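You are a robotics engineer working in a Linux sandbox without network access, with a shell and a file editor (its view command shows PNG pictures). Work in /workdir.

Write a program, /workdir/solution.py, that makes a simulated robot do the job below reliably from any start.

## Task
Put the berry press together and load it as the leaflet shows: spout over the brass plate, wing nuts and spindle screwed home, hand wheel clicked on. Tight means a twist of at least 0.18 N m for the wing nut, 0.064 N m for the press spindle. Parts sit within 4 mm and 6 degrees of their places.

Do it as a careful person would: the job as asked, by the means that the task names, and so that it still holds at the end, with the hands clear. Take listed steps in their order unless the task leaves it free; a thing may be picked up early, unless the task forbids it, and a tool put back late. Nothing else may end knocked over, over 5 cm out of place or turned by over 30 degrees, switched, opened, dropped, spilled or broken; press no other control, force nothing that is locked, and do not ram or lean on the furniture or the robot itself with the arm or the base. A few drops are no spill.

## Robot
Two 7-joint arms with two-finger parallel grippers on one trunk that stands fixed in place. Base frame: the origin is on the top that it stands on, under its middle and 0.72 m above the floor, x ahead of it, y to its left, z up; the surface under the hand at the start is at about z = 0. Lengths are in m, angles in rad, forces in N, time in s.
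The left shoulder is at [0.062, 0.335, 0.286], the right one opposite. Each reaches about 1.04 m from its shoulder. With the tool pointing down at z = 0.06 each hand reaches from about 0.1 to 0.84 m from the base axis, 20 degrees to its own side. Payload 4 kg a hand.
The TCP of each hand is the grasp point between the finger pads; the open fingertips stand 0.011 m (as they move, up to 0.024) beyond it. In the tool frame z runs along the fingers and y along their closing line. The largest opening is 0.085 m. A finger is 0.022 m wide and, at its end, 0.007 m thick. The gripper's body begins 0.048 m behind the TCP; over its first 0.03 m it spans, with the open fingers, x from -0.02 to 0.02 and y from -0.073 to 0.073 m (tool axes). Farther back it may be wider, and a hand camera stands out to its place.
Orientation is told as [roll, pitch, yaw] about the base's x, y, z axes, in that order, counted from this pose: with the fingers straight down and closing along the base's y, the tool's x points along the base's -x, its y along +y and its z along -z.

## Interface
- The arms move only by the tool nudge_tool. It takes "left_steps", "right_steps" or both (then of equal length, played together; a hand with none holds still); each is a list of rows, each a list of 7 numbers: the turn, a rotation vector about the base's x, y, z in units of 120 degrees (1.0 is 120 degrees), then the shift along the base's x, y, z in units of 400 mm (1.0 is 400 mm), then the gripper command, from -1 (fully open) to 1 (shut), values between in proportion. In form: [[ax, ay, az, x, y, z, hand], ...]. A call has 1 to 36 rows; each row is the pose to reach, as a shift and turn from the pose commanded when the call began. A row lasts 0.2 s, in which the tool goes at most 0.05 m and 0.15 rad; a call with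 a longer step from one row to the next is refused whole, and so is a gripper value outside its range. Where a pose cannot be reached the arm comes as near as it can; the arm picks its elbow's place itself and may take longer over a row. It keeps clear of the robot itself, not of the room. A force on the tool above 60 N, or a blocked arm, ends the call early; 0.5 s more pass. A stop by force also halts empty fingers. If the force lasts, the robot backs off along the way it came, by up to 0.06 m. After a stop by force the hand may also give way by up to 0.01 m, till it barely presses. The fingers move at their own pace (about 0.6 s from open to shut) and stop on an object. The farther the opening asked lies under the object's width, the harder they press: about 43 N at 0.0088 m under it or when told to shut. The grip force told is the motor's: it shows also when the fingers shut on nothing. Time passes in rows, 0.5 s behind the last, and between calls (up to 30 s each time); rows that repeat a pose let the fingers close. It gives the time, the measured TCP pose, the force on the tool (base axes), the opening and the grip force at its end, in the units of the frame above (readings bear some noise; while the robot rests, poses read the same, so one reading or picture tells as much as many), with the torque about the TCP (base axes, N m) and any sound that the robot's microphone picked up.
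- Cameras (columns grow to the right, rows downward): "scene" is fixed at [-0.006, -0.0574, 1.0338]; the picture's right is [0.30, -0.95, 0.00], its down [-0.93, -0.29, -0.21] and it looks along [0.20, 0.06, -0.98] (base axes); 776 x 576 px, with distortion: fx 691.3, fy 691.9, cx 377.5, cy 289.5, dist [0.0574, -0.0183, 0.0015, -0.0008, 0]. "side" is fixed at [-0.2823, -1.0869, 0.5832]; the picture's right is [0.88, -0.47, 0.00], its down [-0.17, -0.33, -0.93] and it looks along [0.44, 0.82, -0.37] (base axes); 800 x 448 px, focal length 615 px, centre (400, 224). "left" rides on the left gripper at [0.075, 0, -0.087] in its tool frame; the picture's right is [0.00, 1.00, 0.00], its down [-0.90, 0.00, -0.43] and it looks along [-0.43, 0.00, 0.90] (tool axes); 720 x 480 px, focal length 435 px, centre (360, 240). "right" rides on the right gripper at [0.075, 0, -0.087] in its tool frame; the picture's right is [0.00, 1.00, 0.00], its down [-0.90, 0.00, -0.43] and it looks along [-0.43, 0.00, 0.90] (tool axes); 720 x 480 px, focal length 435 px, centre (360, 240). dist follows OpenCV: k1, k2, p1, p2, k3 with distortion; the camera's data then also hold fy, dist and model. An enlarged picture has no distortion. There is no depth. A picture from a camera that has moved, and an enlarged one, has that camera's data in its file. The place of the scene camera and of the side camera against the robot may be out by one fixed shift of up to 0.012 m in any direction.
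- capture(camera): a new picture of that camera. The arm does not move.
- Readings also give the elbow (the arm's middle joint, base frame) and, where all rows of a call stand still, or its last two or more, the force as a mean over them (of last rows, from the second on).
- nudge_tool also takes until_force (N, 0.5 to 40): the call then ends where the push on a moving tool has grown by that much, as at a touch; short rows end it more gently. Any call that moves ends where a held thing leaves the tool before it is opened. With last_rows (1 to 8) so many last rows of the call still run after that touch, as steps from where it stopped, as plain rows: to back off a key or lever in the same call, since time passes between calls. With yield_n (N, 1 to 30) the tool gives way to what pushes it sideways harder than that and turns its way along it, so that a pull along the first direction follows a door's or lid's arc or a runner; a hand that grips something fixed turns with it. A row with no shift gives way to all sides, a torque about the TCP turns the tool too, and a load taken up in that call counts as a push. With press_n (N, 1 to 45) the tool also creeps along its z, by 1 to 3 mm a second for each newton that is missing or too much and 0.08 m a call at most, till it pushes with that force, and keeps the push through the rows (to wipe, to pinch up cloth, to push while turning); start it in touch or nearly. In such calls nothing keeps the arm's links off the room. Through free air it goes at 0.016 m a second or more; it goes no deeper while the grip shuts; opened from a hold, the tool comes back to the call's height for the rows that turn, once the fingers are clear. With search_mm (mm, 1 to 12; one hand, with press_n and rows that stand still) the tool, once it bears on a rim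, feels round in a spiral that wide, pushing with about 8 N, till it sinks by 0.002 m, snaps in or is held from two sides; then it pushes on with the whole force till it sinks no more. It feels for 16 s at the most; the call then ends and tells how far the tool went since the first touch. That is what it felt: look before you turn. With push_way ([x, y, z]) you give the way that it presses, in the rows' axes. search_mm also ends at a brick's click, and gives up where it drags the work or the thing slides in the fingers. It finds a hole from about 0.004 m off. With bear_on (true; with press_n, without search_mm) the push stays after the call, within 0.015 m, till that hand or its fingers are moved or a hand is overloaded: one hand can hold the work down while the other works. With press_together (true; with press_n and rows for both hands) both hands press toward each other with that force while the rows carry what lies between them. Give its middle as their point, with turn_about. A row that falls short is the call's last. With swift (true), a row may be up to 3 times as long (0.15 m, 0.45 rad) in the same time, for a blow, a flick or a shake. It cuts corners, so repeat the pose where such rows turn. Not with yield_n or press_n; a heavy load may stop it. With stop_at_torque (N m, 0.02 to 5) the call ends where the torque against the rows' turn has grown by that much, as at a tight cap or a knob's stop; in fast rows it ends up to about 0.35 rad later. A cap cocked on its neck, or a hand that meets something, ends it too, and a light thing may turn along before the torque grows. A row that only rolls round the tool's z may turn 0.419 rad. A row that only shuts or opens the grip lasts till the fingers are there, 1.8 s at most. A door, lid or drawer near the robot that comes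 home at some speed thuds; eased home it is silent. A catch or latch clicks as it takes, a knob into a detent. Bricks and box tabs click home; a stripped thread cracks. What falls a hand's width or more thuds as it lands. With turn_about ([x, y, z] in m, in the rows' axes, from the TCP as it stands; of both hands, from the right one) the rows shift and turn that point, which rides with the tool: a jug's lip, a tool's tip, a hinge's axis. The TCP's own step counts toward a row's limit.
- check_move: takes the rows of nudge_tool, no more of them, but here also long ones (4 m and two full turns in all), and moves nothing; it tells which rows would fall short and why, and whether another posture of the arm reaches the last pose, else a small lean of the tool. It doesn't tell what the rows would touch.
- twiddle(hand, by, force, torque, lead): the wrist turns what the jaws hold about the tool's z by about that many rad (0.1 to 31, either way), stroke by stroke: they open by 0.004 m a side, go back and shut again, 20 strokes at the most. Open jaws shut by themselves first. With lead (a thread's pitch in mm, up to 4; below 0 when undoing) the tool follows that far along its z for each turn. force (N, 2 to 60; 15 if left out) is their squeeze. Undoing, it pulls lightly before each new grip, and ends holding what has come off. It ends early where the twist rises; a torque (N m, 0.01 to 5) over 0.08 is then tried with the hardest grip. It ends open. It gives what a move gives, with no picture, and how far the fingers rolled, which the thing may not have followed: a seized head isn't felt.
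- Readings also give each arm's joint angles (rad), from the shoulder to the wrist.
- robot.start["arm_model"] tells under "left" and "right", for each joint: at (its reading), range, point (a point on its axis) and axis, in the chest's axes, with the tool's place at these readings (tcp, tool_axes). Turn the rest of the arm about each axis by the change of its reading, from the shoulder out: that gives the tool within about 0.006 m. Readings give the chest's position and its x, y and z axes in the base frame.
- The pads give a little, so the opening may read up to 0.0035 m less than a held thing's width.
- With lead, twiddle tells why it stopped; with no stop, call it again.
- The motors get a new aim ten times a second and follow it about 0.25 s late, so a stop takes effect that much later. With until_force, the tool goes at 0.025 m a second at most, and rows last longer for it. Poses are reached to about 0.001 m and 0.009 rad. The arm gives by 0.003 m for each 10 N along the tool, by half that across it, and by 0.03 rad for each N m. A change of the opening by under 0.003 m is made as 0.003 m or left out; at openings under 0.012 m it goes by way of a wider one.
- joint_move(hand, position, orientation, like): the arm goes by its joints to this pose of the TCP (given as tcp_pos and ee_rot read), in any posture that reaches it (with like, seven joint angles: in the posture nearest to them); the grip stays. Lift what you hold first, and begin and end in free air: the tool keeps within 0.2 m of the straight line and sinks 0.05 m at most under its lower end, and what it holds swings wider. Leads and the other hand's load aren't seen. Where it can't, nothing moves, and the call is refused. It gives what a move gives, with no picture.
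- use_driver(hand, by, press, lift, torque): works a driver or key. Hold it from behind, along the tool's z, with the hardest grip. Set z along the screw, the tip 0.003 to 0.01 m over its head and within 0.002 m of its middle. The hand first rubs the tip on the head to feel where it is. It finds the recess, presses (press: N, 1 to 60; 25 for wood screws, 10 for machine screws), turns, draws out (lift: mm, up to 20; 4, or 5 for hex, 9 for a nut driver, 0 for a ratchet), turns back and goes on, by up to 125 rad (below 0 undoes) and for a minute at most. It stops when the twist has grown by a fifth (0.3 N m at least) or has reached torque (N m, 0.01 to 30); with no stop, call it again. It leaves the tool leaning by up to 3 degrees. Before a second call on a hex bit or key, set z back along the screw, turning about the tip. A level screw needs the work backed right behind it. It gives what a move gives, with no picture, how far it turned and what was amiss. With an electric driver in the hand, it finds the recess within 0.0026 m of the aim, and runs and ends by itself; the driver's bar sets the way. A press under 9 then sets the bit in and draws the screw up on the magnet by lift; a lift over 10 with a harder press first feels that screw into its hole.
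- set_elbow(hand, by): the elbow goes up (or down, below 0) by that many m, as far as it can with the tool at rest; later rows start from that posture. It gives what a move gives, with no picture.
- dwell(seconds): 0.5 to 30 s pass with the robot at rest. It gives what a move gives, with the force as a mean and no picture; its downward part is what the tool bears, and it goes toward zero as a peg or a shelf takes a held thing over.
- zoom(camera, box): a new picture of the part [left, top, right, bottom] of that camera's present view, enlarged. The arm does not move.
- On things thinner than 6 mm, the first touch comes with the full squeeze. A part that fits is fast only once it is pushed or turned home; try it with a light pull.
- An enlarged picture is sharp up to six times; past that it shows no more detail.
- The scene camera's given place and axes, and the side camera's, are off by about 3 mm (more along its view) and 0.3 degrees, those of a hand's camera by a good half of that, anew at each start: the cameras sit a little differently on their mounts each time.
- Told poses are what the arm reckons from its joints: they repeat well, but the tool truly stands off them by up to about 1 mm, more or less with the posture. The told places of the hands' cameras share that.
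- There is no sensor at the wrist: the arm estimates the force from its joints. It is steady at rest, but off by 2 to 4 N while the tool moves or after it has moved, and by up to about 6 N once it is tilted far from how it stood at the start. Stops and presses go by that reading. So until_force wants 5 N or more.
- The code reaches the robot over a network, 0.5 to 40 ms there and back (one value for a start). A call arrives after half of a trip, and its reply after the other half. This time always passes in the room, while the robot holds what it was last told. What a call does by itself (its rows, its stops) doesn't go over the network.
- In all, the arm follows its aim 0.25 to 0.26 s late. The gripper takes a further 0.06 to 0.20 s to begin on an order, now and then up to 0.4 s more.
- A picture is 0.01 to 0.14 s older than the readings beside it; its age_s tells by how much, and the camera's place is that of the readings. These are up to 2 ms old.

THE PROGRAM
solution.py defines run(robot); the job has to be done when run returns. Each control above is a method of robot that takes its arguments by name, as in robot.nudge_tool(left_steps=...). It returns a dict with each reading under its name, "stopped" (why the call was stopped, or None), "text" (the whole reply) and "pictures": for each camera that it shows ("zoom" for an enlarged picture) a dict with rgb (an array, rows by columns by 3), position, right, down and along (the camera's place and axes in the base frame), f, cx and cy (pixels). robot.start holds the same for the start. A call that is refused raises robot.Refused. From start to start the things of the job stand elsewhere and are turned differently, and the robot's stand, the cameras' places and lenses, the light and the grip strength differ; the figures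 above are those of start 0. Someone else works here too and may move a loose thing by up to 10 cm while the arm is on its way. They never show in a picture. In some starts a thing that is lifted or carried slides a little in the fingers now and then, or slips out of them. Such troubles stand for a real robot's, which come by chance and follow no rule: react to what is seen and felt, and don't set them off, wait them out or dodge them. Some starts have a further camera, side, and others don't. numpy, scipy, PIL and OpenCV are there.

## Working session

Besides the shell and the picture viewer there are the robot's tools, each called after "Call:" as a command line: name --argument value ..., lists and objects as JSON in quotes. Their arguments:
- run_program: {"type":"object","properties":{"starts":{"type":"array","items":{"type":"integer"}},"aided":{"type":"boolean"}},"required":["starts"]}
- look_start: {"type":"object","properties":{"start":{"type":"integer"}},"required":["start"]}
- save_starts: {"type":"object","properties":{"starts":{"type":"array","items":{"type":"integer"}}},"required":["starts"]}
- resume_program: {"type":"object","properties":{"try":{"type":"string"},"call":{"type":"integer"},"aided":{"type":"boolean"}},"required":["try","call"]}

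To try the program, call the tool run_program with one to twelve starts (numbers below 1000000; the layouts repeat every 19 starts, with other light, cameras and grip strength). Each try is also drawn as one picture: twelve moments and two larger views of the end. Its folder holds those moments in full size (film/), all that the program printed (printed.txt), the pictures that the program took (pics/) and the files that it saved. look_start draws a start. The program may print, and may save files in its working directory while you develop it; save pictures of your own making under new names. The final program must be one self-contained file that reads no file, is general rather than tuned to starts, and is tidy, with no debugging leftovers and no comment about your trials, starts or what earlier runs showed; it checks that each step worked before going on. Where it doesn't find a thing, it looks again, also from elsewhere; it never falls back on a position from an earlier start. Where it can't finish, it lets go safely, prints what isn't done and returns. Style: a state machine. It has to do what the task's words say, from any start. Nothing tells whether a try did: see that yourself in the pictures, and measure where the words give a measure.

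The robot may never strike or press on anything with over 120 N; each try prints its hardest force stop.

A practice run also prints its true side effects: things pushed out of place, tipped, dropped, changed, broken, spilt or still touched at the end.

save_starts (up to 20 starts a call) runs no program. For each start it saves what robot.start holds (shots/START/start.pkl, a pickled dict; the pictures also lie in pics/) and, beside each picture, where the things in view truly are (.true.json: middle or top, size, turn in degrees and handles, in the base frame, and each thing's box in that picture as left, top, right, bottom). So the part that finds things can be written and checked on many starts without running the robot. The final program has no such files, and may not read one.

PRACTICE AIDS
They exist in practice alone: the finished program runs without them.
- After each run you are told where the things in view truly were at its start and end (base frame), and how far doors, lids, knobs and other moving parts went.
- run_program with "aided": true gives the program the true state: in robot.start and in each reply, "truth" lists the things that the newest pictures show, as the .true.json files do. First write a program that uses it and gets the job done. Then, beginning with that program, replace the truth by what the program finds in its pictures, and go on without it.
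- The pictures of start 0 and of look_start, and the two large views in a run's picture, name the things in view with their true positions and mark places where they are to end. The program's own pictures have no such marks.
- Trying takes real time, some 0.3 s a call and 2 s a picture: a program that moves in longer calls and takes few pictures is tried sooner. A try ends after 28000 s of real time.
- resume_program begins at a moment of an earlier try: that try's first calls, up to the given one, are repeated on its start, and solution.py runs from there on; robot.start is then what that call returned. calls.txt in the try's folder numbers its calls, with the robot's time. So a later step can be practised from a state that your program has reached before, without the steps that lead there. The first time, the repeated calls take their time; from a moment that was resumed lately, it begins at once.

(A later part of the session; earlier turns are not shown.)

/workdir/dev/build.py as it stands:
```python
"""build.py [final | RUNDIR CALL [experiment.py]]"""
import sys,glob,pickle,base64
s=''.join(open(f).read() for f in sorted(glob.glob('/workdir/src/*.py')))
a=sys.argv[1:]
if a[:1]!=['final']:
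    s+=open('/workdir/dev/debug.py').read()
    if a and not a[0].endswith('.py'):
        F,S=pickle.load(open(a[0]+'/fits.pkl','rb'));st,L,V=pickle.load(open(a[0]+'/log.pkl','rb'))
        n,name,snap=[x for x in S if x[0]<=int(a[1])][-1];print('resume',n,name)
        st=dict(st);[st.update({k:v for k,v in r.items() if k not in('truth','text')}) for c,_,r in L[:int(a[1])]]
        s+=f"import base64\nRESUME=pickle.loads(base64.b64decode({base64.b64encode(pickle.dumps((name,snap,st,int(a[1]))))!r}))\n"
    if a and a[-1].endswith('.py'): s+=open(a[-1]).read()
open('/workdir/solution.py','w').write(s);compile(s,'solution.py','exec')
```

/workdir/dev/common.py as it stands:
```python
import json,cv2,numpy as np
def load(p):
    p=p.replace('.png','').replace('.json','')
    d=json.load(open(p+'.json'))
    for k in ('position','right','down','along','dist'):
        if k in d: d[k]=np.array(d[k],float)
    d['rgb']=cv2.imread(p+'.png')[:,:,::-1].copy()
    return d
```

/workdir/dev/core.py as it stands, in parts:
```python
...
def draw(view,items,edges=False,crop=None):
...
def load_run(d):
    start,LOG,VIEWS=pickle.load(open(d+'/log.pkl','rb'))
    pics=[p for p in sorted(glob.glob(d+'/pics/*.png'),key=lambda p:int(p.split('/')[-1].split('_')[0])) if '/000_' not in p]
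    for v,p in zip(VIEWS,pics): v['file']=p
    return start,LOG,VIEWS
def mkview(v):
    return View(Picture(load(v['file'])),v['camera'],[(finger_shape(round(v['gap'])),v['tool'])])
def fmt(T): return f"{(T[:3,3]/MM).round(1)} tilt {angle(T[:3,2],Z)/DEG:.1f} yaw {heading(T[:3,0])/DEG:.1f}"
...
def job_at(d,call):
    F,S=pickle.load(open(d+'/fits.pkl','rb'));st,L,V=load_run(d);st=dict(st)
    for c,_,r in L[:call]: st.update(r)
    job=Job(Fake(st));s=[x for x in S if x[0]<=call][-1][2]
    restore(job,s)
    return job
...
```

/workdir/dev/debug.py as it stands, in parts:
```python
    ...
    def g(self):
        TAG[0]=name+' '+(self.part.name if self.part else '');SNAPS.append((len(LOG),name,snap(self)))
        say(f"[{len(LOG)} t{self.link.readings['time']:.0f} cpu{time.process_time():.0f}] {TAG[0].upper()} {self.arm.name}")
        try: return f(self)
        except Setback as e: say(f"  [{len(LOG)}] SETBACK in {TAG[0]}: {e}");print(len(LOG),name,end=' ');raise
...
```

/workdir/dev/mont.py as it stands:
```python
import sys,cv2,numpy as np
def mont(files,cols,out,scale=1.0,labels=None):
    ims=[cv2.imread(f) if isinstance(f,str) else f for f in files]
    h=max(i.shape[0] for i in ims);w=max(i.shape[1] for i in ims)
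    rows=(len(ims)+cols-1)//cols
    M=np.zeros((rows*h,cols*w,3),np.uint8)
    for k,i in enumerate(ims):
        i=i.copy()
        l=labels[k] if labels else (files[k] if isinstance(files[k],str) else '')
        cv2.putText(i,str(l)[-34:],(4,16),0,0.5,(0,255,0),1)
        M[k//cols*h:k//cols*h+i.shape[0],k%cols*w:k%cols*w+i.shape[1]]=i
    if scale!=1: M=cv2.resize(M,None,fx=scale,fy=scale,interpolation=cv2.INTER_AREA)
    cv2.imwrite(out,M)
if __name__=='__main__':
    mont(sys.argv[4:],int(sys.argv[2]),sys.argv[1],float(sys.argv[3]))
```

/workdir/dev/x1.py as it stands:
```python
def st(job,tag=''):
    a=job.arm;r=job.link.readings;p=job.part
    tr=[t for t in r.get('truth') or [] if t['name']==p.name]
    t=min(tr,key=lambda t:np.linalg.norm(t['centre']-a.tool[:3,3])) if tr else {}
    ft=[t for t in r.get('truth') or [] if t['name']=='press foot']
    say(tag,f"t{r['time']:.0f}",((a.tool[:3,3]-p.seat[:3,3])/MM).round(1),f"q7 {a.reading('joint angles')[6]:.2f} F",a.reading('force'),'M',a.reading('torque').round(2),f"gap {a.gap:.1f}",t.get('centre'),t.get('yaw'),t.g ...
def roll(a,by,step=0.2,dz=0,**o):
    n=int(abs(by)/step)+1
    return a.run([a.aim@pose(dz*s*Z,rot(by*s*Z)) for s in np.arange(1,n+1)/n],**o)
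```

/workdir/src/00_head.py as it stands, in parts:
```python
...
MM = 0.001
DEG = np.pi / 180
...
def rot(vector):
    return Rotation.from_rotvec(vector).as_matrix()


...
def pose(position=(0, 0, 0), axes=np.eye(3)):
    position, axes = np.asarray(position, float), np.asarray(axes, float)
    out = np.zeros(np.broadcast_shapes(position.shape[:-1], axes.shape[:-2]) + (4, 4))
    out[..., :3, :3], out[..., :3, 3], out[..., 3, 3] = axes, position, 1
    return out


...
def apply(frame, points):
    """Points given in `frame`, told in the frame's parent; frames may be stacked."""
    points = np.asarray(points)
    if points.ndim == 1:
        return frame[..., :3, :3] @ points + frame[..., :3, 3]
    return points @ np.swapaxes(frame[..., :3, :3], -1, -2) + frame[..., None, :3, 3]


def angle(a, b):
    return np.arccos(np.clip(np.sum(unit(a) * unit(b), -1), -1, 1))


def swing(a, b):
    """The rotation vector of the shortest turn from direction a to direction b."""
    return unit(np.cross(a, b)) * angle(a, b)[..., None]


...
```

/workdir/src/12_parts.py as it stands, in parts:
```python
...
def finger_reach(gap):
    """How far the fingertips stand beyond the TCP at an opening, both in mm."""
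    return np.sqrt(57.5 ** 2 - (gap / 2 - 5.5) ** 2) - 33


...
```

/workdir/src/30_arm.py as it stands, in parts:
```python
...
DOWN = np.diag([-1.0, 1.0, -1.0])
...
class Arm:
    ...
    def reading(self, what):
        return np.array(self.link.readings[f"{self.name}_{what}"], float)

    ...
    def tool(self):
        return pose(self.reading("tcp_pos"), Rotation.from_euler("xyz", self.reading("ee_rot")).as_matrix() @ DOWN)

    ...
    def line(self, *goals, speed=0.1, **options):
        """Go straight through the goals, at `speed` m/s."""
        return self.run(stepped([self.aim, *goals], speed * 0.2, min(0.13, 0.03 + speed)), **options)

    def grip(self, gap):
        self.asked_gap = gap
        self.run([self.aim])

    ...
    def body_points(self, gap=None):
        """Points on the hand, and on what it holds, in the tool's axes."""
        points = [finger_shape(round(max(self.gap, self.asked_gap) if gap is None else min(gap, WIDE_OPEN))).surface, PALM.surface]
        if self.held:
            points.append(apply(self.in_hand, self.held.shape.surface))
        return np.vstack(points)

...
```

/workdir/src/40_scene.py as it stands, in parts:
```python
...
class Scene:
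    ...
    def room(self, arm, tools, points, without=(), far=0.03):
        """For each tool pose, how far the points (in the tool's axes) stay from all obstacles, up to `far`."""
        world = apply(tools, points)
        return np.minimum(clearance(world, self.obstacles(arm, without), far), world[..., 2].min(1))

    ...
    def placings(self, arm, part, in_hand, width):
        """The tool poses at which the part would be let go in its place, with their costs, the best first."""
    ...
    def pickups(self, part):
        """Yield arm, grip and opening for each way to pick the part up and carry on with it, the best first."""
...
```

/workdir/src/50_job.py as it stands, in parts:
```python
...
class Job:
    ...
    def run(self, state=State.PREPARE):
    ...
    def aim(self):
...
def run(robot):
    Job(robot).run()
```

```bash
cd /workdir && sed -n '/^\[497.*AIM/,$p' runs/021_start2/log.txt | grep -v "_see_held" | cut -c1-190 | head -14; echo; cut -c1-200 runs/021_start3/log.txt | grep -v measure_press | head -32; echo; grep -A7 "VERIFY BERRY" runs/021_start*/log.txt | grep "pouch s" | cut -c10-200
```

```text
[497 t669 cpu127] AIM WING NUT left
    # 500 joint_move left {} [] z 380.2 F [-0.2 -0.1 -0.2] M [ 0.08 -0.1   0.12] gap 84.8 grip 0.0 q7 0.028
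   fit97 measure_press press foot s 0.65 d [ 0.2 -0.7  1. ] r [0. 0. 0.] at [350.8 177.7  -0.2] tilt 0.0 yaw 109.7 err [-0.6  0.1 -0.8] ttilt 0
[505 t697 cpu128] LOCATE WING NUT right
   fit98 locate wing nut s 0.79 d [ 1.5 -0.2 -0.7] r [  -3.1    0.8 -177.4] at [ 431.9 -185.1    9.6] tilt 0.8 yaw -74.4 err [-0.  -0.2 -0.9] ttilt 0
[510 t701 cpu128] PICK WING NUT right
   take right w 16 cost 0.45 final True lean 0 worldlean 1 q [-0.23  0.79 -0.91  1.96  0.83  0.84  0.7 ]
   fit99 take wing nut s 0.77 d [-0.1 -0.1  0. ] r [0. 0. 0.] at [ 431.7 -185.     9.5] tilt 0.8 yaw -74.4 err [-0.2 -0.1 -1. ] ttilt 0
    # 514 nudge_tool right {'until_force': 8} [] z 38.7 F [ 1.8  0.6 -0.2] M [-0.11  0.26  0.03] gap 28.4 grip 0.1 q7 0.651
    # 515 nudge_tool right {} [] z 38.7 F [ 0.4  1.5 -1.1] M [-0.27  0.02  0.03] gap 16.0 grip 38.4 q7 0.644
    # 517 nudge_tool right {'until_force': 10} [] z 63.5 F [ 1.9  3.2 -1.3] M [-0.58  0.35 -0.09] gap 16.0 grip 39.0 q7 0.693
[517 t715 cpu129] CARRY WING NUT right
    # 521 nudge_tool right {} [] z 178.2 F [ 1.5  1.1 -0.2] M [-0.29  0.28  0.04] gap 16.0 grip 38.8 q7 1.669
   fit104 check_press press foot s 0.64 d [-0.2 -0.4 -0. ] r [ 0.   0.  -0.3] at [350.6 177.4   0. ] tilt 0.0 yaw 109.4 err [-0.8 -0.3 -0.6] ttilt 0

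[0 t0 cpu1] PREPARE JUICE PAN left
[7 t18 cpu1] SURVEY JUICE PAN left
    # 8 nudge_tool right {} [] z 380.3 F [-1.6  2.3  0.9] M [-0.3  -0.17 -0.1 ] gap 85.2 grip 0.1 q7 0.127
    # 25 nudge_tool left {} [] z 380.4 F [-2.9  0.7  1.1] M [-0.11 -0.33 -0.09] gap 85.2 grip 0.1 q7 0.077
[39 t42 cpu35] NEXT_PART JUICE PAN left
[39 t42 cpu35] AIM JUICE PAN left
[44 t77 cpu36] LOCATE JUICE PAN left
   fit1 locate juice pan s 0.52 d [ 0.3 -0.9 -0.7] r [0.3 0.  5.5] at [362.3 177.1   9.3] tilt 0.4 yaw -105.7 err [-1.7 11.5 -0.6] ttilt 0
[49 t82 cpu37] PICK JUICE PAN left
   take left w 18 cost 0.17 final True lean 8 worldlean 8 q [ 0.28  0.44 -0.25  2.2   0.13  0.66 -0.35]
   fit2 take juice pan s 0.48 d [ 0.3 -0.1  0. ] r [-0. -0. -0.] at [362.3 176.8   9.3] tilt 0.4 yaw -105.7 err [-1.8 11.2 -0.7] ttilt 0
    # 53 nudge_tool left {'until_force': 8} [] z 44.8 F [ 0.   1.1 -1.1] M [-0.26 -0.07 -0.09] gap 30.4 grip 0.0 q7 -0.386
    # 54 nudge_tool left {} [] z 44.8 F [-0.3  1.3 -1.5] M [-0.26 -0.12 -0.15] gap 9.2 grip 0.0 q7 -0.38
    # 55 nudge_tool left {} [] z 44.8 F [ 0.   1.1 -1.4] M [-0.23 -0.09 -0.15] gap 30.0 grip 0.1 q7 -0.38
  [55] SETBACK in pick juice pan: the fingers did not close on the juice pan
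[55 t91 cpu37] RECOVER JUICE PAN left
[58 t96 cpu37] NEXT_PART JUICE PAN left
[58 t96 cpu37] AIM JUICE PAN left
[63 t102 cpu38] LOCATE JUICE PAN left
   fit4 locate juice pan s 0.56 d [ 0.  -0.5  0.2] r [-0.3 -0.3  2.1] at [362.5 176.8   9.6] tilt 0.2 yaw -103.6 err [-1.7 10.8 -0.5] ttilt 0
[68 t106 cpu39] PICK JUICE PAN left
   take left w 18 cost 0.17 final True lean 8 worldlean 8 q [-0.04  0.53 -0.7   2.2   0.44  0.7  -0.72]
   fit5 take juice pan s 0.47 d [-0.2  0.2  0. ] r [-0.  0.  0.] at [362.4 177.    9.7] tilt 0.2 yaw -103.6 err [-1.8 11.  -0.4] ttilt 0
    # 72 nudge_tool left {'until_force': 8} [] z 44.6 F [-1.   3.1 -1.5] M [-0.48 -0.11 -0.03] gap 30.0 grip 0.0 q7 -0.834
    # 73 nudge_tool left {} [] z 44.6 F [-0.8  3.3 -1.5] M [-0.51 -0.1  -0.03] gap 8.4 grip 0.1 q7 -0.836
    # 74 nudge_tool left {} [] z 44.5 F [-0.8  3.  -1.4] M [-0.46 -0.1  -0.03] gap 30.4 grip 0.0 q7 -0.836
  [74] SETBACK in pick juice pan: the fingers did not close on the juice pan
[74 t115 cpu40] RECOVER JUICE PAN left
[77 t120 cpu40] NEXT_PART JUICE PAN left
[77 t120 cpu40] AIM JUICE PAN left
[82 t126 cpu40] LOCATE JUICE PAN left
   fit7 locate juice pan s 0.56 d [-0.6 -1.1 -0.2] r [0.1 0.2 5.7] at [362.1 177.    9.4] tilt 0.3 yaw -97.9 err [-2.4  9.8 -0.6] ttilt 0

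start0/log.txt-   fit40 measure_press berry pouch s 0.44 d [ 3.5  2.2 -2.2] r [  1.6 -22.4  18.8] at [314.6 -31.1  31.5] tilt 22.4 yaw -72.5 err [ 6.9  0.2 -1.8] ttilt 0
start1/log.txt-   fit42 measure_press berry pouch s 0.47 d [ 4.4  2.1 -0.6] r [ 0.8 13.5 -0.2] at [214.1  55.3  32.1] tilt 13.6 yaw -45.2 err [ 2.3  0.  -0.4] ttilt 0
start10/log.txt-   fit46 measure_press berry pouch s 0.43 d [-3.6  0.2 -0.9] r [ 5.3  7.7 -0. ] at [309.8 -24.7  31. ] tilt 9.3 yaw 69.0 err [-0.8  0.7 -1.3] ttilt 0
start2/log.txt-   fit40 measure_press berry pouch s 0.43 d [-0.2 -5.6 -1.7] r [-16.4  -0.4  -4.8] at [318.9  86.5  30.4] tilt 16.4 yaw -89.0 err [ 1.  -1.4 -2.3] ttilt 0
start2/log.txt-   fit51 measure_press berry pouch s 0.42 d [-0.3 -0.   0.1] r [2.  0.  9.2] at [317.5  94.   31.5] tilt 4.4 yaw 17.0 err [ 0.8  1.1 -0.6] ttilt 0
start5/log.txt-   fit53 measure_press berry pouch s 0.53 d [ 4.1 -2.8 -1.3] r [  3.9  -5.5 -22.8] at [361.1 -56.4  30.3] tilt 6.7 yaw 88.7 err [ 1.2  0.7 -1.8] ttilt 0
start5/log.txt-   fit61 measure_press berry pouch s 0.51 d [0.2 0.1 0.1] r [ 0.2 -1.4  0.1] at [359.1 -58.9  30.8] tilt 3.0 yaw 63.6 err [ 0.8 -0.  -1.3] ttilt 0
start5/log.txt-   fit66 measure_press berry pouch s 0.48 d [0.1 0.3 0. ] r [  5.4  -0.9 -10.3] at [358.9 -55.7  31.1] tilt 5.7 yaw -100.2 err [ 0.8  0.5 -0.9] ttilt 0
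start6/log.txt-   fit40 measure_press berry pouch s 0.57 d [ 5.6 -1.7 -2.9] r [ -7.4 -12.4  -0.2] at [256.1  63.9  30. ] tilt 14.4 yaw -135.8 err [ 1.2 -1.8 -2.6] ttilt 0
start7/log.txt-   fit40 measure_press berry pouch s 0.58 d [ 4.3  2.6 -3.6] r [  2.9   3.  -12.1] at [354.1 131.   28.4] tilt 4.2 yaw -17.7 err [ 0.9  2.  -3.6] ttilt 0
start9/log.txt-   fit38 measure_press berry pouch s 0.45 d [-3.4  3.1  1.6] r [-10.7  18.4  -6.9] at [229.1 -32.   34.7] tilt 21.2 yaw -59.8 err [-2.1  1.   1.5] ttilt 0
start9/log.txt-   fit43 measure_press berry pouch s 0.54 d [ 0.8  0.1 -1. ] r [ 3.  -7.9  4.6] at [237.3 -31.4  30.7] tilt 3.1 yaw 110.8 err [-0.  -0.5 -1.4] ttilt 0
```

```bash
cd /workdir && for s in 0 1 6 7 10; do sed -n '/PICK BERRY/,/VERIFY BERRY/p' runs/021_start$s/log.txt | head -16 | grep -v "check_press\|^\[\|until_force': \(8\|10\)" | cut -c1-150; echo; done | head -48; cd dev; cat > t13.py <<'E'
from core import *
for d in sys.argv[1:]:
    st,L,V=load_run(d);F,S=pickle.load(open(d+'/fits.pkl','rb'))
    n=[x[0] for x in S if x[1]=='let_go' and sum(x[2]['fitted'])==3]
    if not n: continue
    n=n[0];h=[x for x in S if x[0]==n][-1][2]['arm'];out=[]
    for k in (n-1,n,n+1):
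        r=L[k][2];T={t['name']:t for t in r['truth']}
        R=Rotation.from_euler('xyz',r[h+'_ee_rot']).as_matrix()@DOWN
        if 'berry pouch' in T: out+=[(R.T@(np.array(T['berry pouch']['centre'])-T['slatted cage']['centre'])/MM).round(1),T['berry pouch'].get('tilt',0)]
    print(d[-8:],*out)
E
python t13.py ../runs/021_start*
```

```text
   take left w 53 cost 0.00 final True lean 0 worldlean 28 q [ 1.68  0.77  0.14  1.67  0.62  0.67 -2.22]
   fit35 take berry pouch s 0.73 d [ 0.2 -0.5  0. ] r [-0. -0.  0.] at [ 222.5 -214.4    8.8] tilt 27.5 yaw -21.3 err [ 0.5 -0.2 -0.2] ttilt 26
    # 157 nudge_tool left {} [] z 47.5 F [-1.4 -0.2 -1.9] M [ 0.15 -0.43  0.11] gap 53.2 grip 13.5 q7 -2.236
   fit36 _see_held berry pouch s 0.57 d [ 0.5 -0.3  0. ] r [-0. -0.  0.] at [ 222.6 -213.7    8.8] tilt 27.6 yaw -21.1 err [ 0.6 -0.5 -0.3] ttilt 26
   fit37 _see_held berry pouch s 0.55 d [ 0.5 -0.5  0. ] r [-0. -0.  0.] at [305.3 -34.9  92.3] tilt 0.3 yaw -91.4 err [ 0.3 -0.  -0.7] ttilt 2
    # 163 nudge_tool left {} [] z 136.6 F [-0.6 -0.8 -1.8] M [0.26 0.02 0.12] gap 53.2 grip 13.1 q7 -0.161
    # 165 nudge_tool left {'until_force': 6} [] z 105.2 F [-0.5 -0.8 -1. ] M [ 0.2  -0.11  0.21] gap 53.2 grip 13.6 q7 -0.185
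    # 166 nudge_tool left {} [] z 105.4 F [-0.4 -0.7 -0.3] M [ 0.2  -0.1   0.21] gap 59.6 grip 0.0 q7 -0.185

   take right w 53 cost 0.00 final True lean 0 worldlean 2 q [ 0.69  0.43 -0.43  2.29  0.36  0.51 -0.33]
   fit37 take berry pouch s 0.77 d [-0.2 -0.4  0. ] r [ 0. -0.  0.] at [207.  -84.3   9.6] tilt 1.6 yaw -29.0 err [ 0.3  0.1 -0.4] ttilt 0
    # 166 nudge_tool right {} [] z 53.0 F [0.1 0.7 2.2] M [ 0.03 -0.09  0.28] gap 53.7 grip 19.3 q7 -0.4
   fit38 _see_held berry pouch s 0.65 d [-0.2  0.1  0. ] r [-0. -0. -0.] at [207.1 -84.7   9.6] tilt 1.6 yaw -28.7 err [ 0.4 -0.3 -0.4] ttilt 0
   fit39 _see_held berry pouch s 0.59 d [ 0.1 -0.2  0. ] r [-0. -0. -0.] at [213.8  53.7  91.8] tilt 0.2 yaw -44.1 err [ 0.8  0.6 -1.2] ttilt 2
    # 172 nudge_tool right {} [] z 135.5 F [-0.1  1.7 -0.2] M [-0.21  0.19  0.05] gap 53.7 grip 19.4 q7 -0.679
    # 174 nudge_tool right {'until_force': 6} [] z 104.0 F [-0.5 -1.7 -0.6] M [ 0.3  -0.1   0.22] gap 53.7 grip 19.1 q7 -0.712
    # 175 nudge_tool right {} [] z 104.1 F [-0.6 -1.6  0.3] M [ 0.29 -0.12  0.22] gap 59.5 grip 0.1 q7 -0.712

   take right w 53 cost 0.17 final True lean 8 worldlean 8 q [ 0.37  0.54 -0.61  2.17  0.45  0.72 -0.47]
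   fit35 take berry pouch s 0.72 d [-0.  -0.2  0. ] r [-0.  0. -0.] at [ 256.7 -123.5    9.3] tilt 0.7 yaw -162.3 err [-0.4 -0.3 -0.7] ttilt 0
    # 165 nudge_tool right {} [] z 54.3 F [-1.2 -2.6  0.5] M [ 0.44 -0.11  0.16] gap 52.8 grip 19.2 q7 -0.525
   fit36 _see_held berry pouch s 0.64 d [-0.  -0.6  0. ] r [0. 0. 0.] at [ 255.9 -122.5    9.5] tilt 0.6 yaw -162.1 err [-0.1 -0.3 -0.5] ttilt 0
   fit37 _see_held berry pouch s 0.63 d [ 0.3 -0.6  0. ] r [0. 0. 0.] at [246.3  68.2  92. ] tilt 0.2 yaw -136.1 err [ 0.3  0.2 -1. ] ttilt 1
    # 171 nudge_tool right {} [] z 137.3 F [-1.8  0.5  2. ] M [ 0.04 -0.18  0.1 ] gap 52.8 grip 18.6 q7 -0.318
    # 173 nudge_tool right {'until_force': 6} [] z 106.2 F [-0.7  1.   2.1] M [0.08 0.05 0.08] gap 52.8 grip 18.6 q7 -0.34
    # 174 nudge_tool right {} [] z 106.3 F [-0.7  1.   2.8] M [0.11 0.04 0.07] gap 58.8 grip 0.1 q7 -0.34

   take left w 53 cost 0.17 final True lean 8 worldlean 16 q [ 1.12  0.65 -0.48  1.93  0.73  0.87 -1.08]
   fit35 take berry pouch s 0.80 d [-0.  -0.1  0. ] r [-0. -0.  0.] at [205.9 -40.5   6.2] tilt 18.4 yaw 18.0 err [ 0.2 -0.4 -0.7] ttilt 18
    # 159 nudge_tool left {} [] z 48.7 F [0.1 0.1 1.1] M [-0.14  0.16  0.01] gap 52.1 grip 13.0 q7 -1.127
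   fit36 _see_held berry pouch s 0.68 d [0.3 0.7 0. ] r [-0.  0. -0.] at [205.8 -40.6   5.6] tilt 18.5 yaw 18.0 err [ 0.1  0.5 -0.4] ttilt 17
   fit37 _see_held berry pouch s 0.60 d [0.6 0.7 0. ] r [-0.  0. -0.] at [350.  126.4  91.5] tilt 0.2 yaw -5.7 err [ 0.1 -0.6 -1.5] ttilt 1
    # 165 nudge_tool left {} [] z 136.3 F [-0.1 -0.6  0. ] M [-0.08  0.13  0.03] gap 52.1 grip 12.8 q7 0.305
    # 167 nudge_tool left {'until_force': 6} [] z 105.8 F [-0.3  0.   1.2] M [-0.18  0.05  0.01] gap 52.1 grip 13.5 q7 0.257
    # 168 nudge_tool left {} [] z 105.8 F [-0.4 -0.1  1.9] M [-0.17  0.05  0.  ] gap 59.5 grip 0.0 q7 0.257

   take left w 53 cost 0.00 final True lean 0 worldlean 1 q [ 1.01  0.85 -0.38  1.38  0.33  0.98 -0.32]
   fit41 take berry pouch s 0.80 d [ 0.1 -0.1  0. ] r [-0.  0. -0.] at [ 251.8 -192.4    9.8] tilt 0.5 yaw 54.7 err [-0.  -0.5 -0.2] ttilt 0
    # 182 nudge_tool left {} [] z 53.3 F [0.5 0.5 0.5] M [-0.09  0.1   0.16] gap 52.4 grip 9.3 q7 -0.333
   fit42 _see_held berry pouch s 0.71 d [ 0.4 -0.4  0. ] r [ 0. -0.  0.] at [ 252.2 -192.6    9.5] tilt 0.5 yaw 54.9 err [ 0.3 -0.6 -0.5] ttilt 0
   fit43 _see_held berry pouch s 0.66 d [ 0.7 -0.4  0. ] r [ 0. -0.  0.] at [316.3 -26.6  91.2] tilt 0.2 yaw 69.2 err [ 0.2 -0.7 -0.8] ttilt 1
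    # 188 nudge_tool left {} [] z 135.5 F [ 0.5  0.6 -0.7] M [-0.2   0.28  0.22] gap 52.4 grip 9.8 q7 -0.276
    # 190 nudge_tool left {'until_force': 6} [] z 104.7 F [-0.2  1.3  1.1] M [-0.17 -0.01  0.21] gap 52.4 grip 9.7 q7 -0.297
    # 191 nudge_tool left {} [] z 104.7 F [-0.5  0.4  2. ] M [-0.11 -0.11  0.17] gap 58.8 grip 0.1 q7 -0.286

1_start0 [ -0.1  -0.1 -28. ] 2 [-3.2  1.7  2. ] 0 [-3.2  1.7  2. ] 0
1_start1 [ -1.4  -0.1 -27. ] 1 [2.8 0.  2. ] 0 [2.8 0.  2. ] 0
_start10 [ -0.8  -0.7 -27. ] 1 [-1.1  2.9  2. ] 0 [-1.1  2.9  2. ] 0
1_start2 [ -3.8   0.  -26.7] 3 [-3.4  1.8  2.5] 0 [-3.4  1.8  2.5] 0
1_start5 [ -0.8  -0.6 -27. ] 2 [ 2.8 -0.4  2. ] 0 [ 2.8 -0.4  2. ] 0
1_start6 [ -3.9  -0.1 -27.7] 1 [1.1 2.9 1.8] 0 [1.1 2.9 1.9] 0
1_start7 [ -4.5  -1.  -26.6] 1 [-0.2 -3.1  2. ] 0 [-0.2 -3.1  2. ] 0
1_start9 [ -0.9  -0.4 -27. ] 2 [-2.6  1.1  2. ] 0 [-2.6  1.1  2. ] 0
```

```bash
cd /workdir && cut -c1-170 runs/021_start4/log.txt | sed -n '/LOCATE/,$p' | grep -v "measure_press\|NEXT\|AIM\|SURVEY" | head -34; echo; cut -c1-200 runs/021_start10/log.txt | sed -n '/PICK STRAINER/,/RECOVER/p' | head -10; cut -c1-170 runs/021_start5/log.txt | sed -n '/LOCATE STRAINER/,/PUT_DOWN/p' | grep -v "measure_press\|NEXT\|AIM\|SURVEY\|#" | head -24
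```

```text
[46 t82 cpu41] LOCATE JUICE PAN left
   fit1 locate juice pan s 0.75 d [ 1.2  0.3 -0.9] r [ 0.3 -0.2 -0.2] at [406.6 210.    9.5] tilt 0.6 yaw -155.2 err [-0.6  0.4 -0.4] ttilt 0
[51 t88 cpu41] PICK JUICE PAN left
   take left w 18 cost 0.00 final True lean 0 worldlean 1 q [-0.28  0.55 -0.63  2.2   0.61  0.58  0.33]
   fit2 take juice pan s 0.72 d [-0.1 -0.4  0. ] r [ 0.  0. -0.] at [406.9 209.7   9.3] tilt 0.6 yaw -155.2 err [-0.3  0.1 -0.6] ttilt 0
    # 55 nudge_tool left {'until_force': 8} [] z 44.2 F [ 0.2 -0.8 -0.3] M [0.44 0.11 0.14] gap 30.4 grip 0.1 q7 0.232
    # 56 nudge_tool left {} [] z 44.2 F [ 0.4 -1.  -0.1] M [0.5  0.11 0.13] gap 17.9 grip 33.1 q7 0.232
   fit3 _see_held juice pan s 0.83 d [ 0.7 -0.3  0.3] r [ 0.  0. -0.] at [407.  209.9   9.3] tilt 0.6 yaw -155.3 err [-0.2  0.2 -0.7] ttilt 0
   fit4 _see_held juice pan s 0.84 d [ 0.7 -0.4  0.2] r [-0.8 -0.1 -0. ] at [407.  209.9   9.3] tilt 1.1 yaw -155.1 err [-0.1  0.2 -0.6] ttilt 0
    # 58 nudge_tool left {'until_force': 10} [] z 69.1 F [ 0.3 -0.4 -3. ] M [0.29 0.18 0.07] gap 17.9 grip 33.0 q7 0.3
[58 t96 cpu42] CARRY JUICE PAN left
    # 60 nudge_tool left {} ['stopped in row 3 (left hand): the held thing left the tool; the commanded pose is now the measured one'] z 159.3 F [ 0.3  0.4 -1.5] M [ 0.24
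  [60] SETBACK in carry juice pan: the left arm did not arrive (stopped in row 3 (left hand): the held thing left the tool; the commanded pose is now the measured one)
[60 t98 cpu42] RECOVER JUICE PAN left
    # 61 nudge_tool left {} [] z 159.2 F [-0.5  0.4 -1.2] M [ 0.09 -0.05  0.04] gap 9.1 grip 0.1 q7 0.534
    # 65 nudge_tool right {} [] z 379.9 F [-1.5  2.8  0.5] M [-0.35 -0.25  0.15] gap 85.3 grip 0.1 q7 0.028
    # 80 nudge_tool left {} [] z 379.7 F [ 0.  -0.6 -1.3] M [0.15 0.02 0.13] gap 84.8 grip 0.1 q7 -0.098
[97 t153 cpu66] LOCATE JUICE PAN left
   fit6 locate juice pan s 0.79 d [ 1.1 -0.1 -1.4] r [-0.   0.   0.1] at [405.9 213.    9.5] tilt 0.4 yaw -156.3 err [-0.1  0.4 -0.5] ttilt 0
[102 t158 cpu67] PICK JUICE PAN left
   take left w 18 cost 0.00 final True lean 0 worldlean 0 q [-0.59  0.82 -1.17  2.19  1.04  0.9  -0.09]
   fit7 take juice pan s 0.71 d [-0.1 -0.2  0. ] r [-0. -0. -0.] at [406.1 212.8   9.4] tilt 0.4 yaw -156.3 err [ 0.1  0.3 -0.5] ttilt 0
    # 106 nudge_tool left {'until_force': 8} [] z 43.5 F [ 0.3  0.8 -0.2] M [-0.04  0.3   0.02] gap 30.4 grip 0.0 q7 -0.169
    # 107 nudge_tool left {} [] z 43.5 F [0.  0.7 0. ] M [-0.06  0.27 -0.02] gap 17.9 grip 35.7 q7 -0.169
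   fit8 _see_held juice pan s 0.71 d [ 0.2 -0.1 -0.2] r [ 0.  0. -0.] at [406.3 212.7   9.2] tilt 0.6 yaw -156.0 err [ 0.2  0.2 -0.8] ttilt 0
   fit9 _see_held juice pan s 0.84 d [ 0.4 -0.1 -0.4] r [-0.3 -0.9  0.2] at [406.1 212.6   9.1] tilt 1.6 yaw -156.1 err [ 0.3 -0.1 -0.6] ttilt 0
    # 109 nudge_tool left {'until_force': 10} [] z 68.6 F [-0.9 -0.7 -2.1] M [ 0.2  -0.01  0.  ] gap 17.9 grip 35.4 q7 -0.112
[109 t169 cpu68] CARRY JUICE PAN left
    # 111 nudge_tool left {} ['heard: thud', 'stopped in row 18 (left hand): the held thing left the tool; the commanded pose is now the measured one'] z 141.8 F [-0.4 -0
  [111] SETBACK in carry juice pan: the left arm did not arrive (stopped in row 18 (left hand): the held thing left the tool; the commanded pose is now the measured one)
[111 t173 cpu68] RECOVER JUICE PAN left
    # 112 nudge_tool left {} [] z 141.8 F [-0.6 -0.4 -0.3] M [0.32 0.04 0.12] gap 8.8 grip 0.0 q7 -1.55
    # 116 nudge_tool right {} [] z 380.1 F [-1.9  3.2  2.2] M [-0.41 -0.16  0.08] gap 85.3 grip 0.0 q7 0.0
    # 131 nudge_tool left {} [] z 380.2 F [-0.2 -0.1 -1. ] M [0.28 0.08 0.12] gap 84.8 grip 0.0 q7 -0.141

[90 t138 cpu48] PICK STRAINER PLATE right
   take right w 57.4 cost 0.00 final True lean 0 worldlean 0 q [ 0.98  0.93 -0.62  1.39  0.58  1.01 -0.36]
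   fit15 take strainer plate s 0.81 d [-0.1 -0.3  0. ] r [ 0.  0. -0.] at [208.7 204.8   8.9] tilt 0.4 yaw 152.3 err [-0.3 -1.1 -1.1] ttilt 0
    # 94 nudge_tool right {'until_force': 8} [] z 32.9 F [ 1.  -1.4  0.3] M [ 0.27 -0.08  0.06] gap 69.2 grip 0.2 q7 -0.393
    # 95 nudge_tool right {} [] z 33.3 F [ 1.4 -2.1  2.1] M [0.34 0.18 0.02] gap 56.3 grip 27.9 q7 -0.391
   fit16 _see_held strainer plate s 0.72 d [-0.2  0.   0.3] r [ 0. -0. -0.] at [208.6 204.4   8.5] tilt 0.5 yaw 152.5 err [-0.4 -0.5 -1.5] ttilt 0
   fit17 _see_held strainer plate s 0.73 d [-0.2  0.   0.2] r [ 0.   0.2 -0. ] at [208.6 204.5   8.6] tilt 0.3 yaw 152.5 err [-0.4 -0.5 -1.4] ttilt 0
    # 97 nudge_tool right {'until_force': 10} ['stopped in row 5 (right hand): the held thing left the tool; the commanded pose is now the measured one'] z 58.5 F [ 2.3  0.2 -0.6] M [ 0.02  0.22 -0.35
    # 98 nudge_tool right {'until_force': 10} ['stopped in row 5 (right hand): FORCE'] z 43.9 F [ 2.4 -1.3  1.1] M [0.18 0.22 0.03] gap 48.4 grip 0.1 q7 -0.38
    # 99 nudge_tool right {} [] z 43.7 F [ 2.5 -0.7  0.1] M [0.18 0.24 0.03] gap 69.2 grip 0.0 q7 -0.38
[84 t130 cpu47] LOCATE STRAINER PLATE right
   fit14 locate strainer plate s 0.71 d [ 1.4 -0.8 -0.5] r [  -1.6   -0.8 -147.3] at [168.  149.5   0.1] tilt 0.6 yaw -179.2 err [0.1 0.5 0.1] ttilt 0
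[89 t134 cpu47] PICK STRAINER PLATE right
   take right w 57.4 cost 0.00 final True lean 0 worldlean 1 q [ 1.22  0.75 -0.19  1.66  0.18  0.75 -1.22]
   fit15 take strainer plate s 0.02 d [-2.1 -5.3  0. ] r [-0.  0. -0.] at [172.1 152.8  -2.2] tilt 0.6 yaw -179.2 err [ 38.2 -81.2  -2.2] ttilt 0
  [92] SETBACK in pick strainer plate: the strainer plate is no longer where it was seen
[92 t138 cpu49] RECOVER STRAINER PLATE right
[102 t152 cpu52] LOCATE STRAINER PLATE right
   fit18 locate strainer plate s 0.08 d [10.9 -3.5 26. ] r [  16.6 -128.3  -35.8] at [184.3 143.6  37.2] tilt 124.6 yaw 29.9 err [ 45.  -88.   26.2] ttilt 0
  [107] SETBACK in locate strainer plate: the strainer plate is not where it was seen
[107 t156 cpu52] RECOVER STRAINER PLATE right
[148 t226 cpu85] LOCATE STRAINER PLATE right
   fit21 locate strainer plate s 0.69 d [ 0.5 -0.6  0. ] r [ 0.7 -0.5 90.2] at [133.9 233.9   0.1] tilt 0.5 yaw 50.9 err [-0.1 -0.1  0.1] ttilt 0
[153 t232 cpu86] PICK STRAINER PLATE right
   take right w 57.4 cost 0.17 final True lean 8 worldlean 8 q [ 1.18  0.92 -0.34  1.31  0.16  0.97 -1.39]
   fit22 take strainer plate s 0.56 d [-1.1 -0.5  0. ] r [ 0. -0.  0.] at [134.1 235.1  -0.1] tilt 0.5 yaw 50.9 err [ 0.2  1.  -0.1] ttilt 0
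   fit23 _see_held strainer plate s 0.59 d [-0.3  0.  -0.3] r [0. 0. 0.] at [134.6 233.9   0.6] tilt 0.3 yaw 50.8 err [ 0.6 -0.2  0.6] ttilt 0
   fit24 _see_held strainer plate s 0.59 d [-0.3  0.1 -0.2] r [ 0.  -0.2  0. ] at [134.4 233.8   0.5] tilt 0.4 yaw 50.8 err [ 0.5 -0.2  0.5] ttilt 0
[160 t241 cpu88] CARRY STRAINER PLATE right
  [160] SETBACK in carry strainer plate: the right arm finds no way to bring the strainer plate to the press
[160 t241 cpu96] RECOVER STRAINER PLATE right
[160 t241 cpu96] PUT_DOWN STRAINER PLATE right
[174 t268 cpu99] LOCATE STRAINER PLATE right
   fit27 locate strainer plate s 0.65 d [-0.2 -0.8 -3. ] r [ -7.7  -5.3 103.3] at [199.7 141.3   6.8] tilt 8.2 yaw -160.9 err [ 0.7  0.3 -0.3] ttilt 9
```

View /workdir/runs/021_start4/film.png

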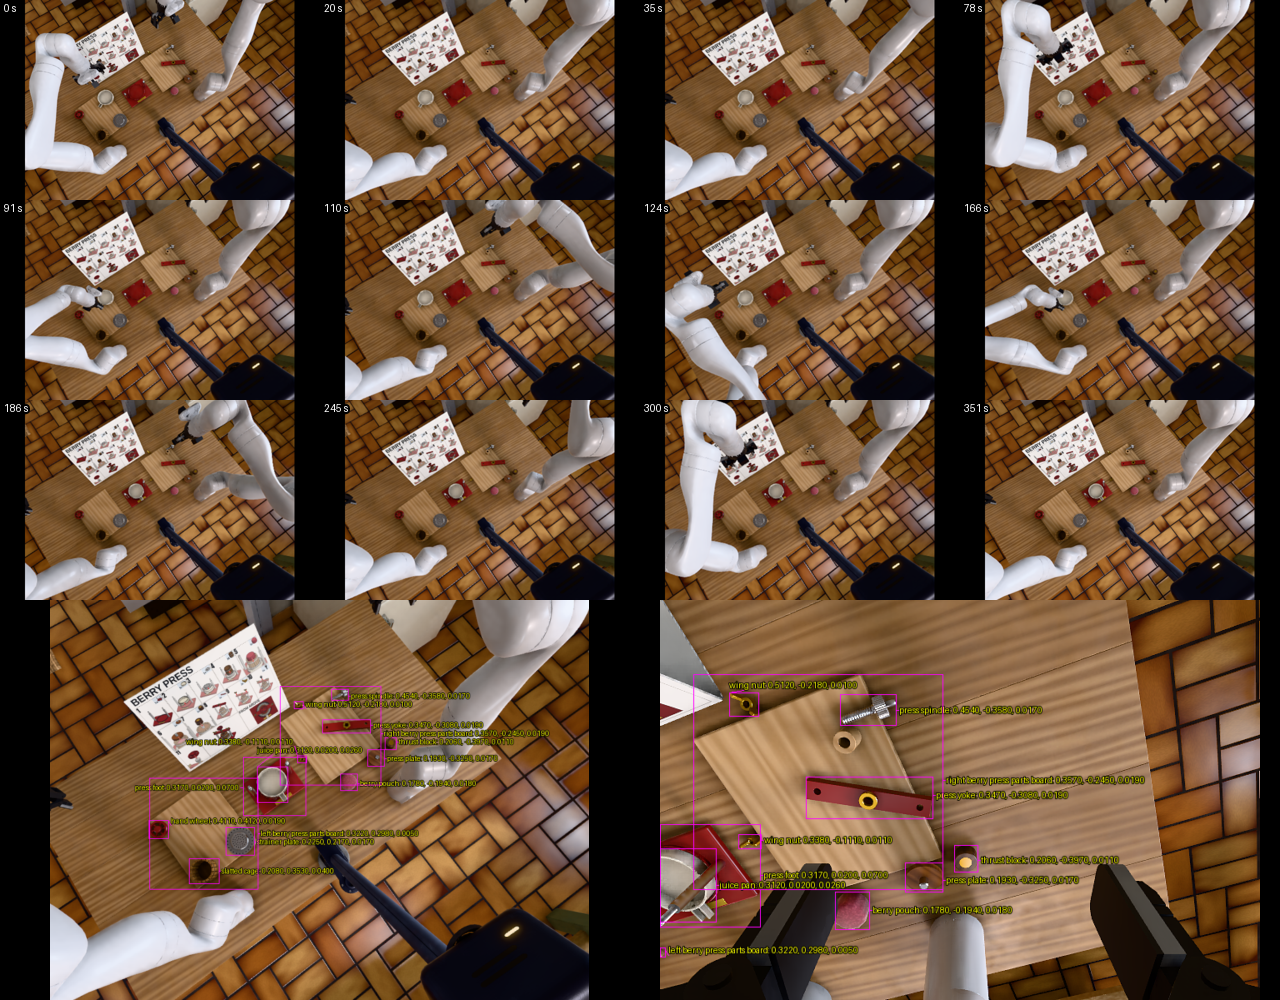

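```bash
cd /workdir/dev && cat t8.py t11.py par.sh; cat > t14.py <<'E'
from core import *
# first survey of each run against truth, from the snapshots
for d in sys.argv[1:]:
    st,L,V=load_run(d);F,S=pickle.load(open(d+'/fits.pkl','rb'))
    n=[x[0] for x in S if x[1]=='next_part'][0];job=job_at(d,n)
    tr=[t for v in V[:20] for t in v['truth'] or []];out=[]
    for th in job.scene.things:
        c=[t['centre'] for t in tr if th.name in t['name']]
        if th.pose is None: out.append(th.name+' NONE')
        elif c:
            e=min(np.linalg.norm((th.centre-x)[:2]) for x in c)/MM
            if e>5: out.append(f"{th.name} {e:.0f} {th.centre}")
    print(d[-11:],out)
E
python t14.py ../runs/021_start*; cat > t15.py <<'E'
from core import *
import collections
D=collections.defaultdict(list)
for d in sys.argv[1:]:
    for f in pickle.load(open(d+'/fits.pkl','rb'))[0]: D[f['name'],f['who']].append(f['share'])
for k in sorted(D):
    if k[1]!='_see_held': print(k,len(D[k]),np.sort(D[k])[:4].round(2),np.median(D[k]).round(2))
E
python t15.py ../runs/021_start*
```

```text
"""survey vs truth: t8.py RUNDIR..."""
from core import *
def survey_views(d):
    st,L,V=load_run(d)
    return st,[v for v in V if v['tag'].startswith('survey')][:8]
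ST=load_run('/workdir/runs/010_start8')[0]
if __name__=='__main__':
  out={}
  for d in sys.argv[1:]:
    st,vs=survey_views(d);job=Job(Fake(ST))
    tr=st['truth'];rb=[t for t in tr if 'right berry' in t['name']][0]
    tr.append(dict(name='socket',centre=apply(pose([*rb['centre'][:2],0],rot(Z*(rb['yaw']+90)*DEG)),(.075,-.075,.024)),yaw=0))
    S=Survey([mkview(v) for v in vs],job.scene.trunk)
    for th in sorted(job.scene.things, key=lambda thing: thing is not job.leaflet and tuple(thing.tint) != RED):
        t0=time.time();c=S.candidates(th);th.pose=c[0][1];S.explain([th])
        if th is job.foot: S.bound(th.centre,.56)
        mine=[t for t in tr if th.name in t['name']]
        t=min(mine,key=lambda t:np.linalg.norm(t['centre']-th.centre));e=(th.centre-t['centre'])/MM
        false=[x for x in c if min(np.linalg.norm(t['centre']-apply(x[1],th.shape.centre)) for t in mine)>.03]
        dy=(heading(th.pose[:3,0])/DEG-t['yaw']-(90 if th.name in('board','leaflet') else 0)+th.period/2)%th.period-th.period/2 if th.period else 0
        dt=angle(th.pose[:3,2],Z)/DEG-t.get('tilt',0)
        out.setdefault(th.name,[]).append((d[-11:],c[0][0],0,false[0][0] if false else 0,e,dt,dy,time.time()-t0))
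  for n,r in out.items():
    print(f"{n:20s} merit {min(x[1] for x in r):.2f}-{max(x[1] for x in r):.2f} false {max(x[3] for x in r):.2f} ratio {max(x[3]/x[1] for x in r):.2f} t {np.mean([x[7] for x in r]):.1f}",*[f"\n    BAD {x[0]} {x[1]:.2f} {x[4].round(0)} {x[5]:.0f} {x[6]:.0f}" for x in r if np.abs(x[4][:2]).max()>4 or abs(x[5])>12 or abs(x[6])>12])
from t8 import *
d=sys.argv[1];st,vs=survey_views(d);job=job_at(d,int(sys.argv[2]))
views=[mkview(v) for v in vs]
print([(t.name,None if t.pose is None else (t.centre/MM).round()) for t in job.scene.things][:5])
mont([cv2.resize(draw(v,[(t.shape,t.pose) for t in job.scene.things if t.pose is not None]),(450,300),interpolation=cv2.INTER_AREA) for v in views],4,'/workdir/view/a.png')
#!/bin/bash
# par.sh script dirs... : run on two halves
s=$1; shift; a=("$@"); n=$(( (${#a[@]}+1)/2 ))
export OMP_NUM_THREADS=1 OPENBLAS_NUM_THREADS=1
python $s "${a[@]:0:$n}" > /tmp/p0 2>&1 &
python $s "${a[@]:$n}" > /tmp/p1 2>&1; wait; cat /tmp/p0 /tmp/p1
/021_start0 []
/021_start1 []
021_start10 []
/021_start2 []
/021_start3 ['juice pan 13 [0.35  0.181 0.022]']
/021_start4 []
/021_start5 []
/021_start6 []
/021_start7 []
/021_start9 []
('berry pouch', 'locate') 35 [0.43 0.43 0.44 0.44] 0.52
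('berry pouch', 'measure_press') 12 [0.42 0.43 0.43 0.44] 0.47
('berry pouch', 'take') 8 [0.72 0.73 0.77 0.8 ] 0.8
('juice pan', 'locate') 15 [0.52 0.56 0.56 0.58] 0.68
('juice pan', 'measure_press') 19 [0.59 0.62 0.63 0.64] 0.68
('juice pan', 'take') 15 [0.47 0.48 0.49 0.5 ] 0.6
('press foot', 'check_press') 41 [0.42 0.49 0.5  0.51] 0.6
('press foot', 'measure_press') 129 [0.55 0.56 0.56 0.57] 0.64
('press plate', 'locate') 3 [0.64 0.67 0.69] 0.67
('press plate', 'measure_press') 9 [0.61 0.65 0.66 0.7 ] 0.73
('press plate', 'take') 3 [0.68 0.72 0.72] 0.72
('press yoke', 'locate') 2 [0.68 0.69] 0.69
('press yoke', 'measure_press') 2 [0.65 0.69] 0.67
('press yoke', 'take') 2 [0.73 0.73] 0.73
('slatted cage', 'locate') 8 [0.59 0.64 0.64 0.65] 0.65
('slatted cage', 'measure_press') 44 [0.53 0.55 0.57 0.57] 0.61
('slatted cage', 'take') 8 [0.46 0.62 0.65 0.66] 0.67
('strainer plate', 'locate') 12 [0.08 0.59 0.65 0.69] 0.71
('strainer plate', 'measure_press') 14 [0.68 0.7  0.7  0.75] 0.79
('strainer plate', 'take') 11 [0.02 0.56 0.61 0.61] 0.66
('thrust block', 'locate') 2 [0.73 0.81] 0.77
('thrust block', 'measure_press') 2 [0.81 0.83] 0.82
('thrust block', 'take') 2 [0.86 0.88] 0.87
('wing nut', 'locate') 9 [0.21 0.63 0.65 0.68] 0.68
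('wing nut', 'measure_press') 1 [0.38] 0.38
('wing nut', 'take') 3 [0.77 0.78 0.8 ] 0.78
```

```bash
cd /workdir/dev && cat > t16.py <<'E'
from core import *
for d,n in (('021_start9',230),('021_start5',438),('021_start5',160)):
    job=job_at('../runs/'+d,n);p=job.part;print(d,p.name,fmt(p.pose),[a.chain.shoulder for a in job.scene.arms])
    if job.arm.held:
        a=job.arm;print(a.reading('joint angles'),fmt(a.tool))
        pl=job.scene.placings(a,p,a.in_hand,a.hold.width);print(len(pl),job.scene.room(a,a.tool[None],a.body_points()));continue
    t0=time.time();o=list(job.scene.pickups(p));print(len(o),[(a.name,g.width,g.final,round(angle((p.pose@g.tool)[:3,2],-Z)/DEG)) for a,g,_ in o[:8]],time.time()-t0)
E
python t16.py; grep -n "locate wing" ../runs/021_start5/log.txt | head -1 | cut -c1-40; python - <<'E'
from core import *
ims=[]
for d,n,tag in (('021_start5',438,'locate wing'),('021_start9',230,'survey')):
    st,L,V=load_run('../runs/'+d);job=job_at('../runs/'+d,n)
    vs=[v for v in V if v['tag'].startswith(tag) and (tag!='survey' or not v['at'])]
    for v in (vs[:1] if tag!='survey' else vs[2:3]): ims.append(draw(mkview(v),[(t.shape,t.pose) for t in job.scene.things if t.pose is not None]))
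    if tag!='survey':
        v=[v for v in V if v['tag'].startswith('survey') and not v['at']][1];ims.append(draw(mkview(v),[]))
mont([cv2.resize(i,(600,400)) for i in ims],3,'/workdir/view/a.png')
E
```

```text
021_start9 thrust block [ 212.6 -400.3    8.4] tilt 31.0 yaw -42.7 [array([0.062, 0.335, 0.286]), array([ 0.063, -0.335,  0.286])]
3 [('left', 34, True, 11), ('left', 34, True, 19), ('left', 34, False, 47)] 1.1159682273864746
021_start5 wing nut [ 502.9 -344.     6.7] tilt 91.5 yaw -104.1 [array([0.062, 0.335, 0.286]), array([ 0.056, -0.334,  0.286])]
0 [] 0.1670069694519043
021_start5 strainer plate [134.  234.5  -0. ] tilt 0.5 yaw 50.9 [array([0.062, 0.335, 0.286]), array([ 0.056, -0.334,  0.286])]
[ 1.189  0.93  -0.335  1.316  0.157  0.962 -1.389] [135.7 234.4  51.3] tilt 171.9 yaw 5.8
10 [0.011]
264:   fit100 locate wing nut s 0.63 d [
```

View /workdir/view/a.png

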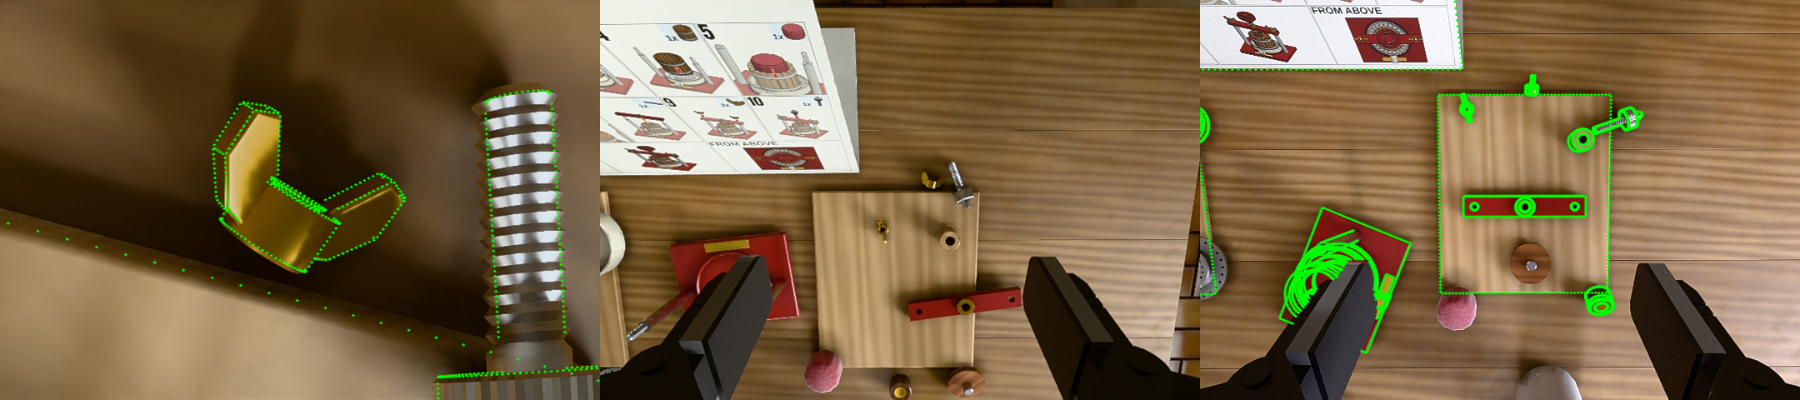

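```bash
cd /workdir && grep "VERIFY BERRY" runs/021_start6/log.txt; cat dev/x1.py > dev/x.py; cat >> dev/x.py <<'E'
def EXPERIMENT(job):
    a=job.arm;p=job.part
    a.grip(0)
    top=apply(p.seat,36*MM*Z)
    tool=pose(top+[.003,0,0],rot(swing(a.aim[:3,2],-Z))@a.aim[:3,:3])@pose(-finger_reach(0)*MM*Z)
    a.line(pose(.02*Z)@tool);a.line(pose(-.004*Z)@tool,speed=.008,until_force=5);st(job,'touch')
    for f in (3,6):
      for k in range(3):
        a.run([pose([-.0003*i,0,0])@a.aim for i in range(1,6)],press_n=f);st(job,f'drag{f}')
    a.line(pose(.02*Z)@a.aim,speed=.03);st(job,'up')
E
python dev/build.py runs/021_start6 175 dev/x.py
```

```text
[175 t243 cpu64] VERIFY BERRY POUCH right
resume 175 verify
```

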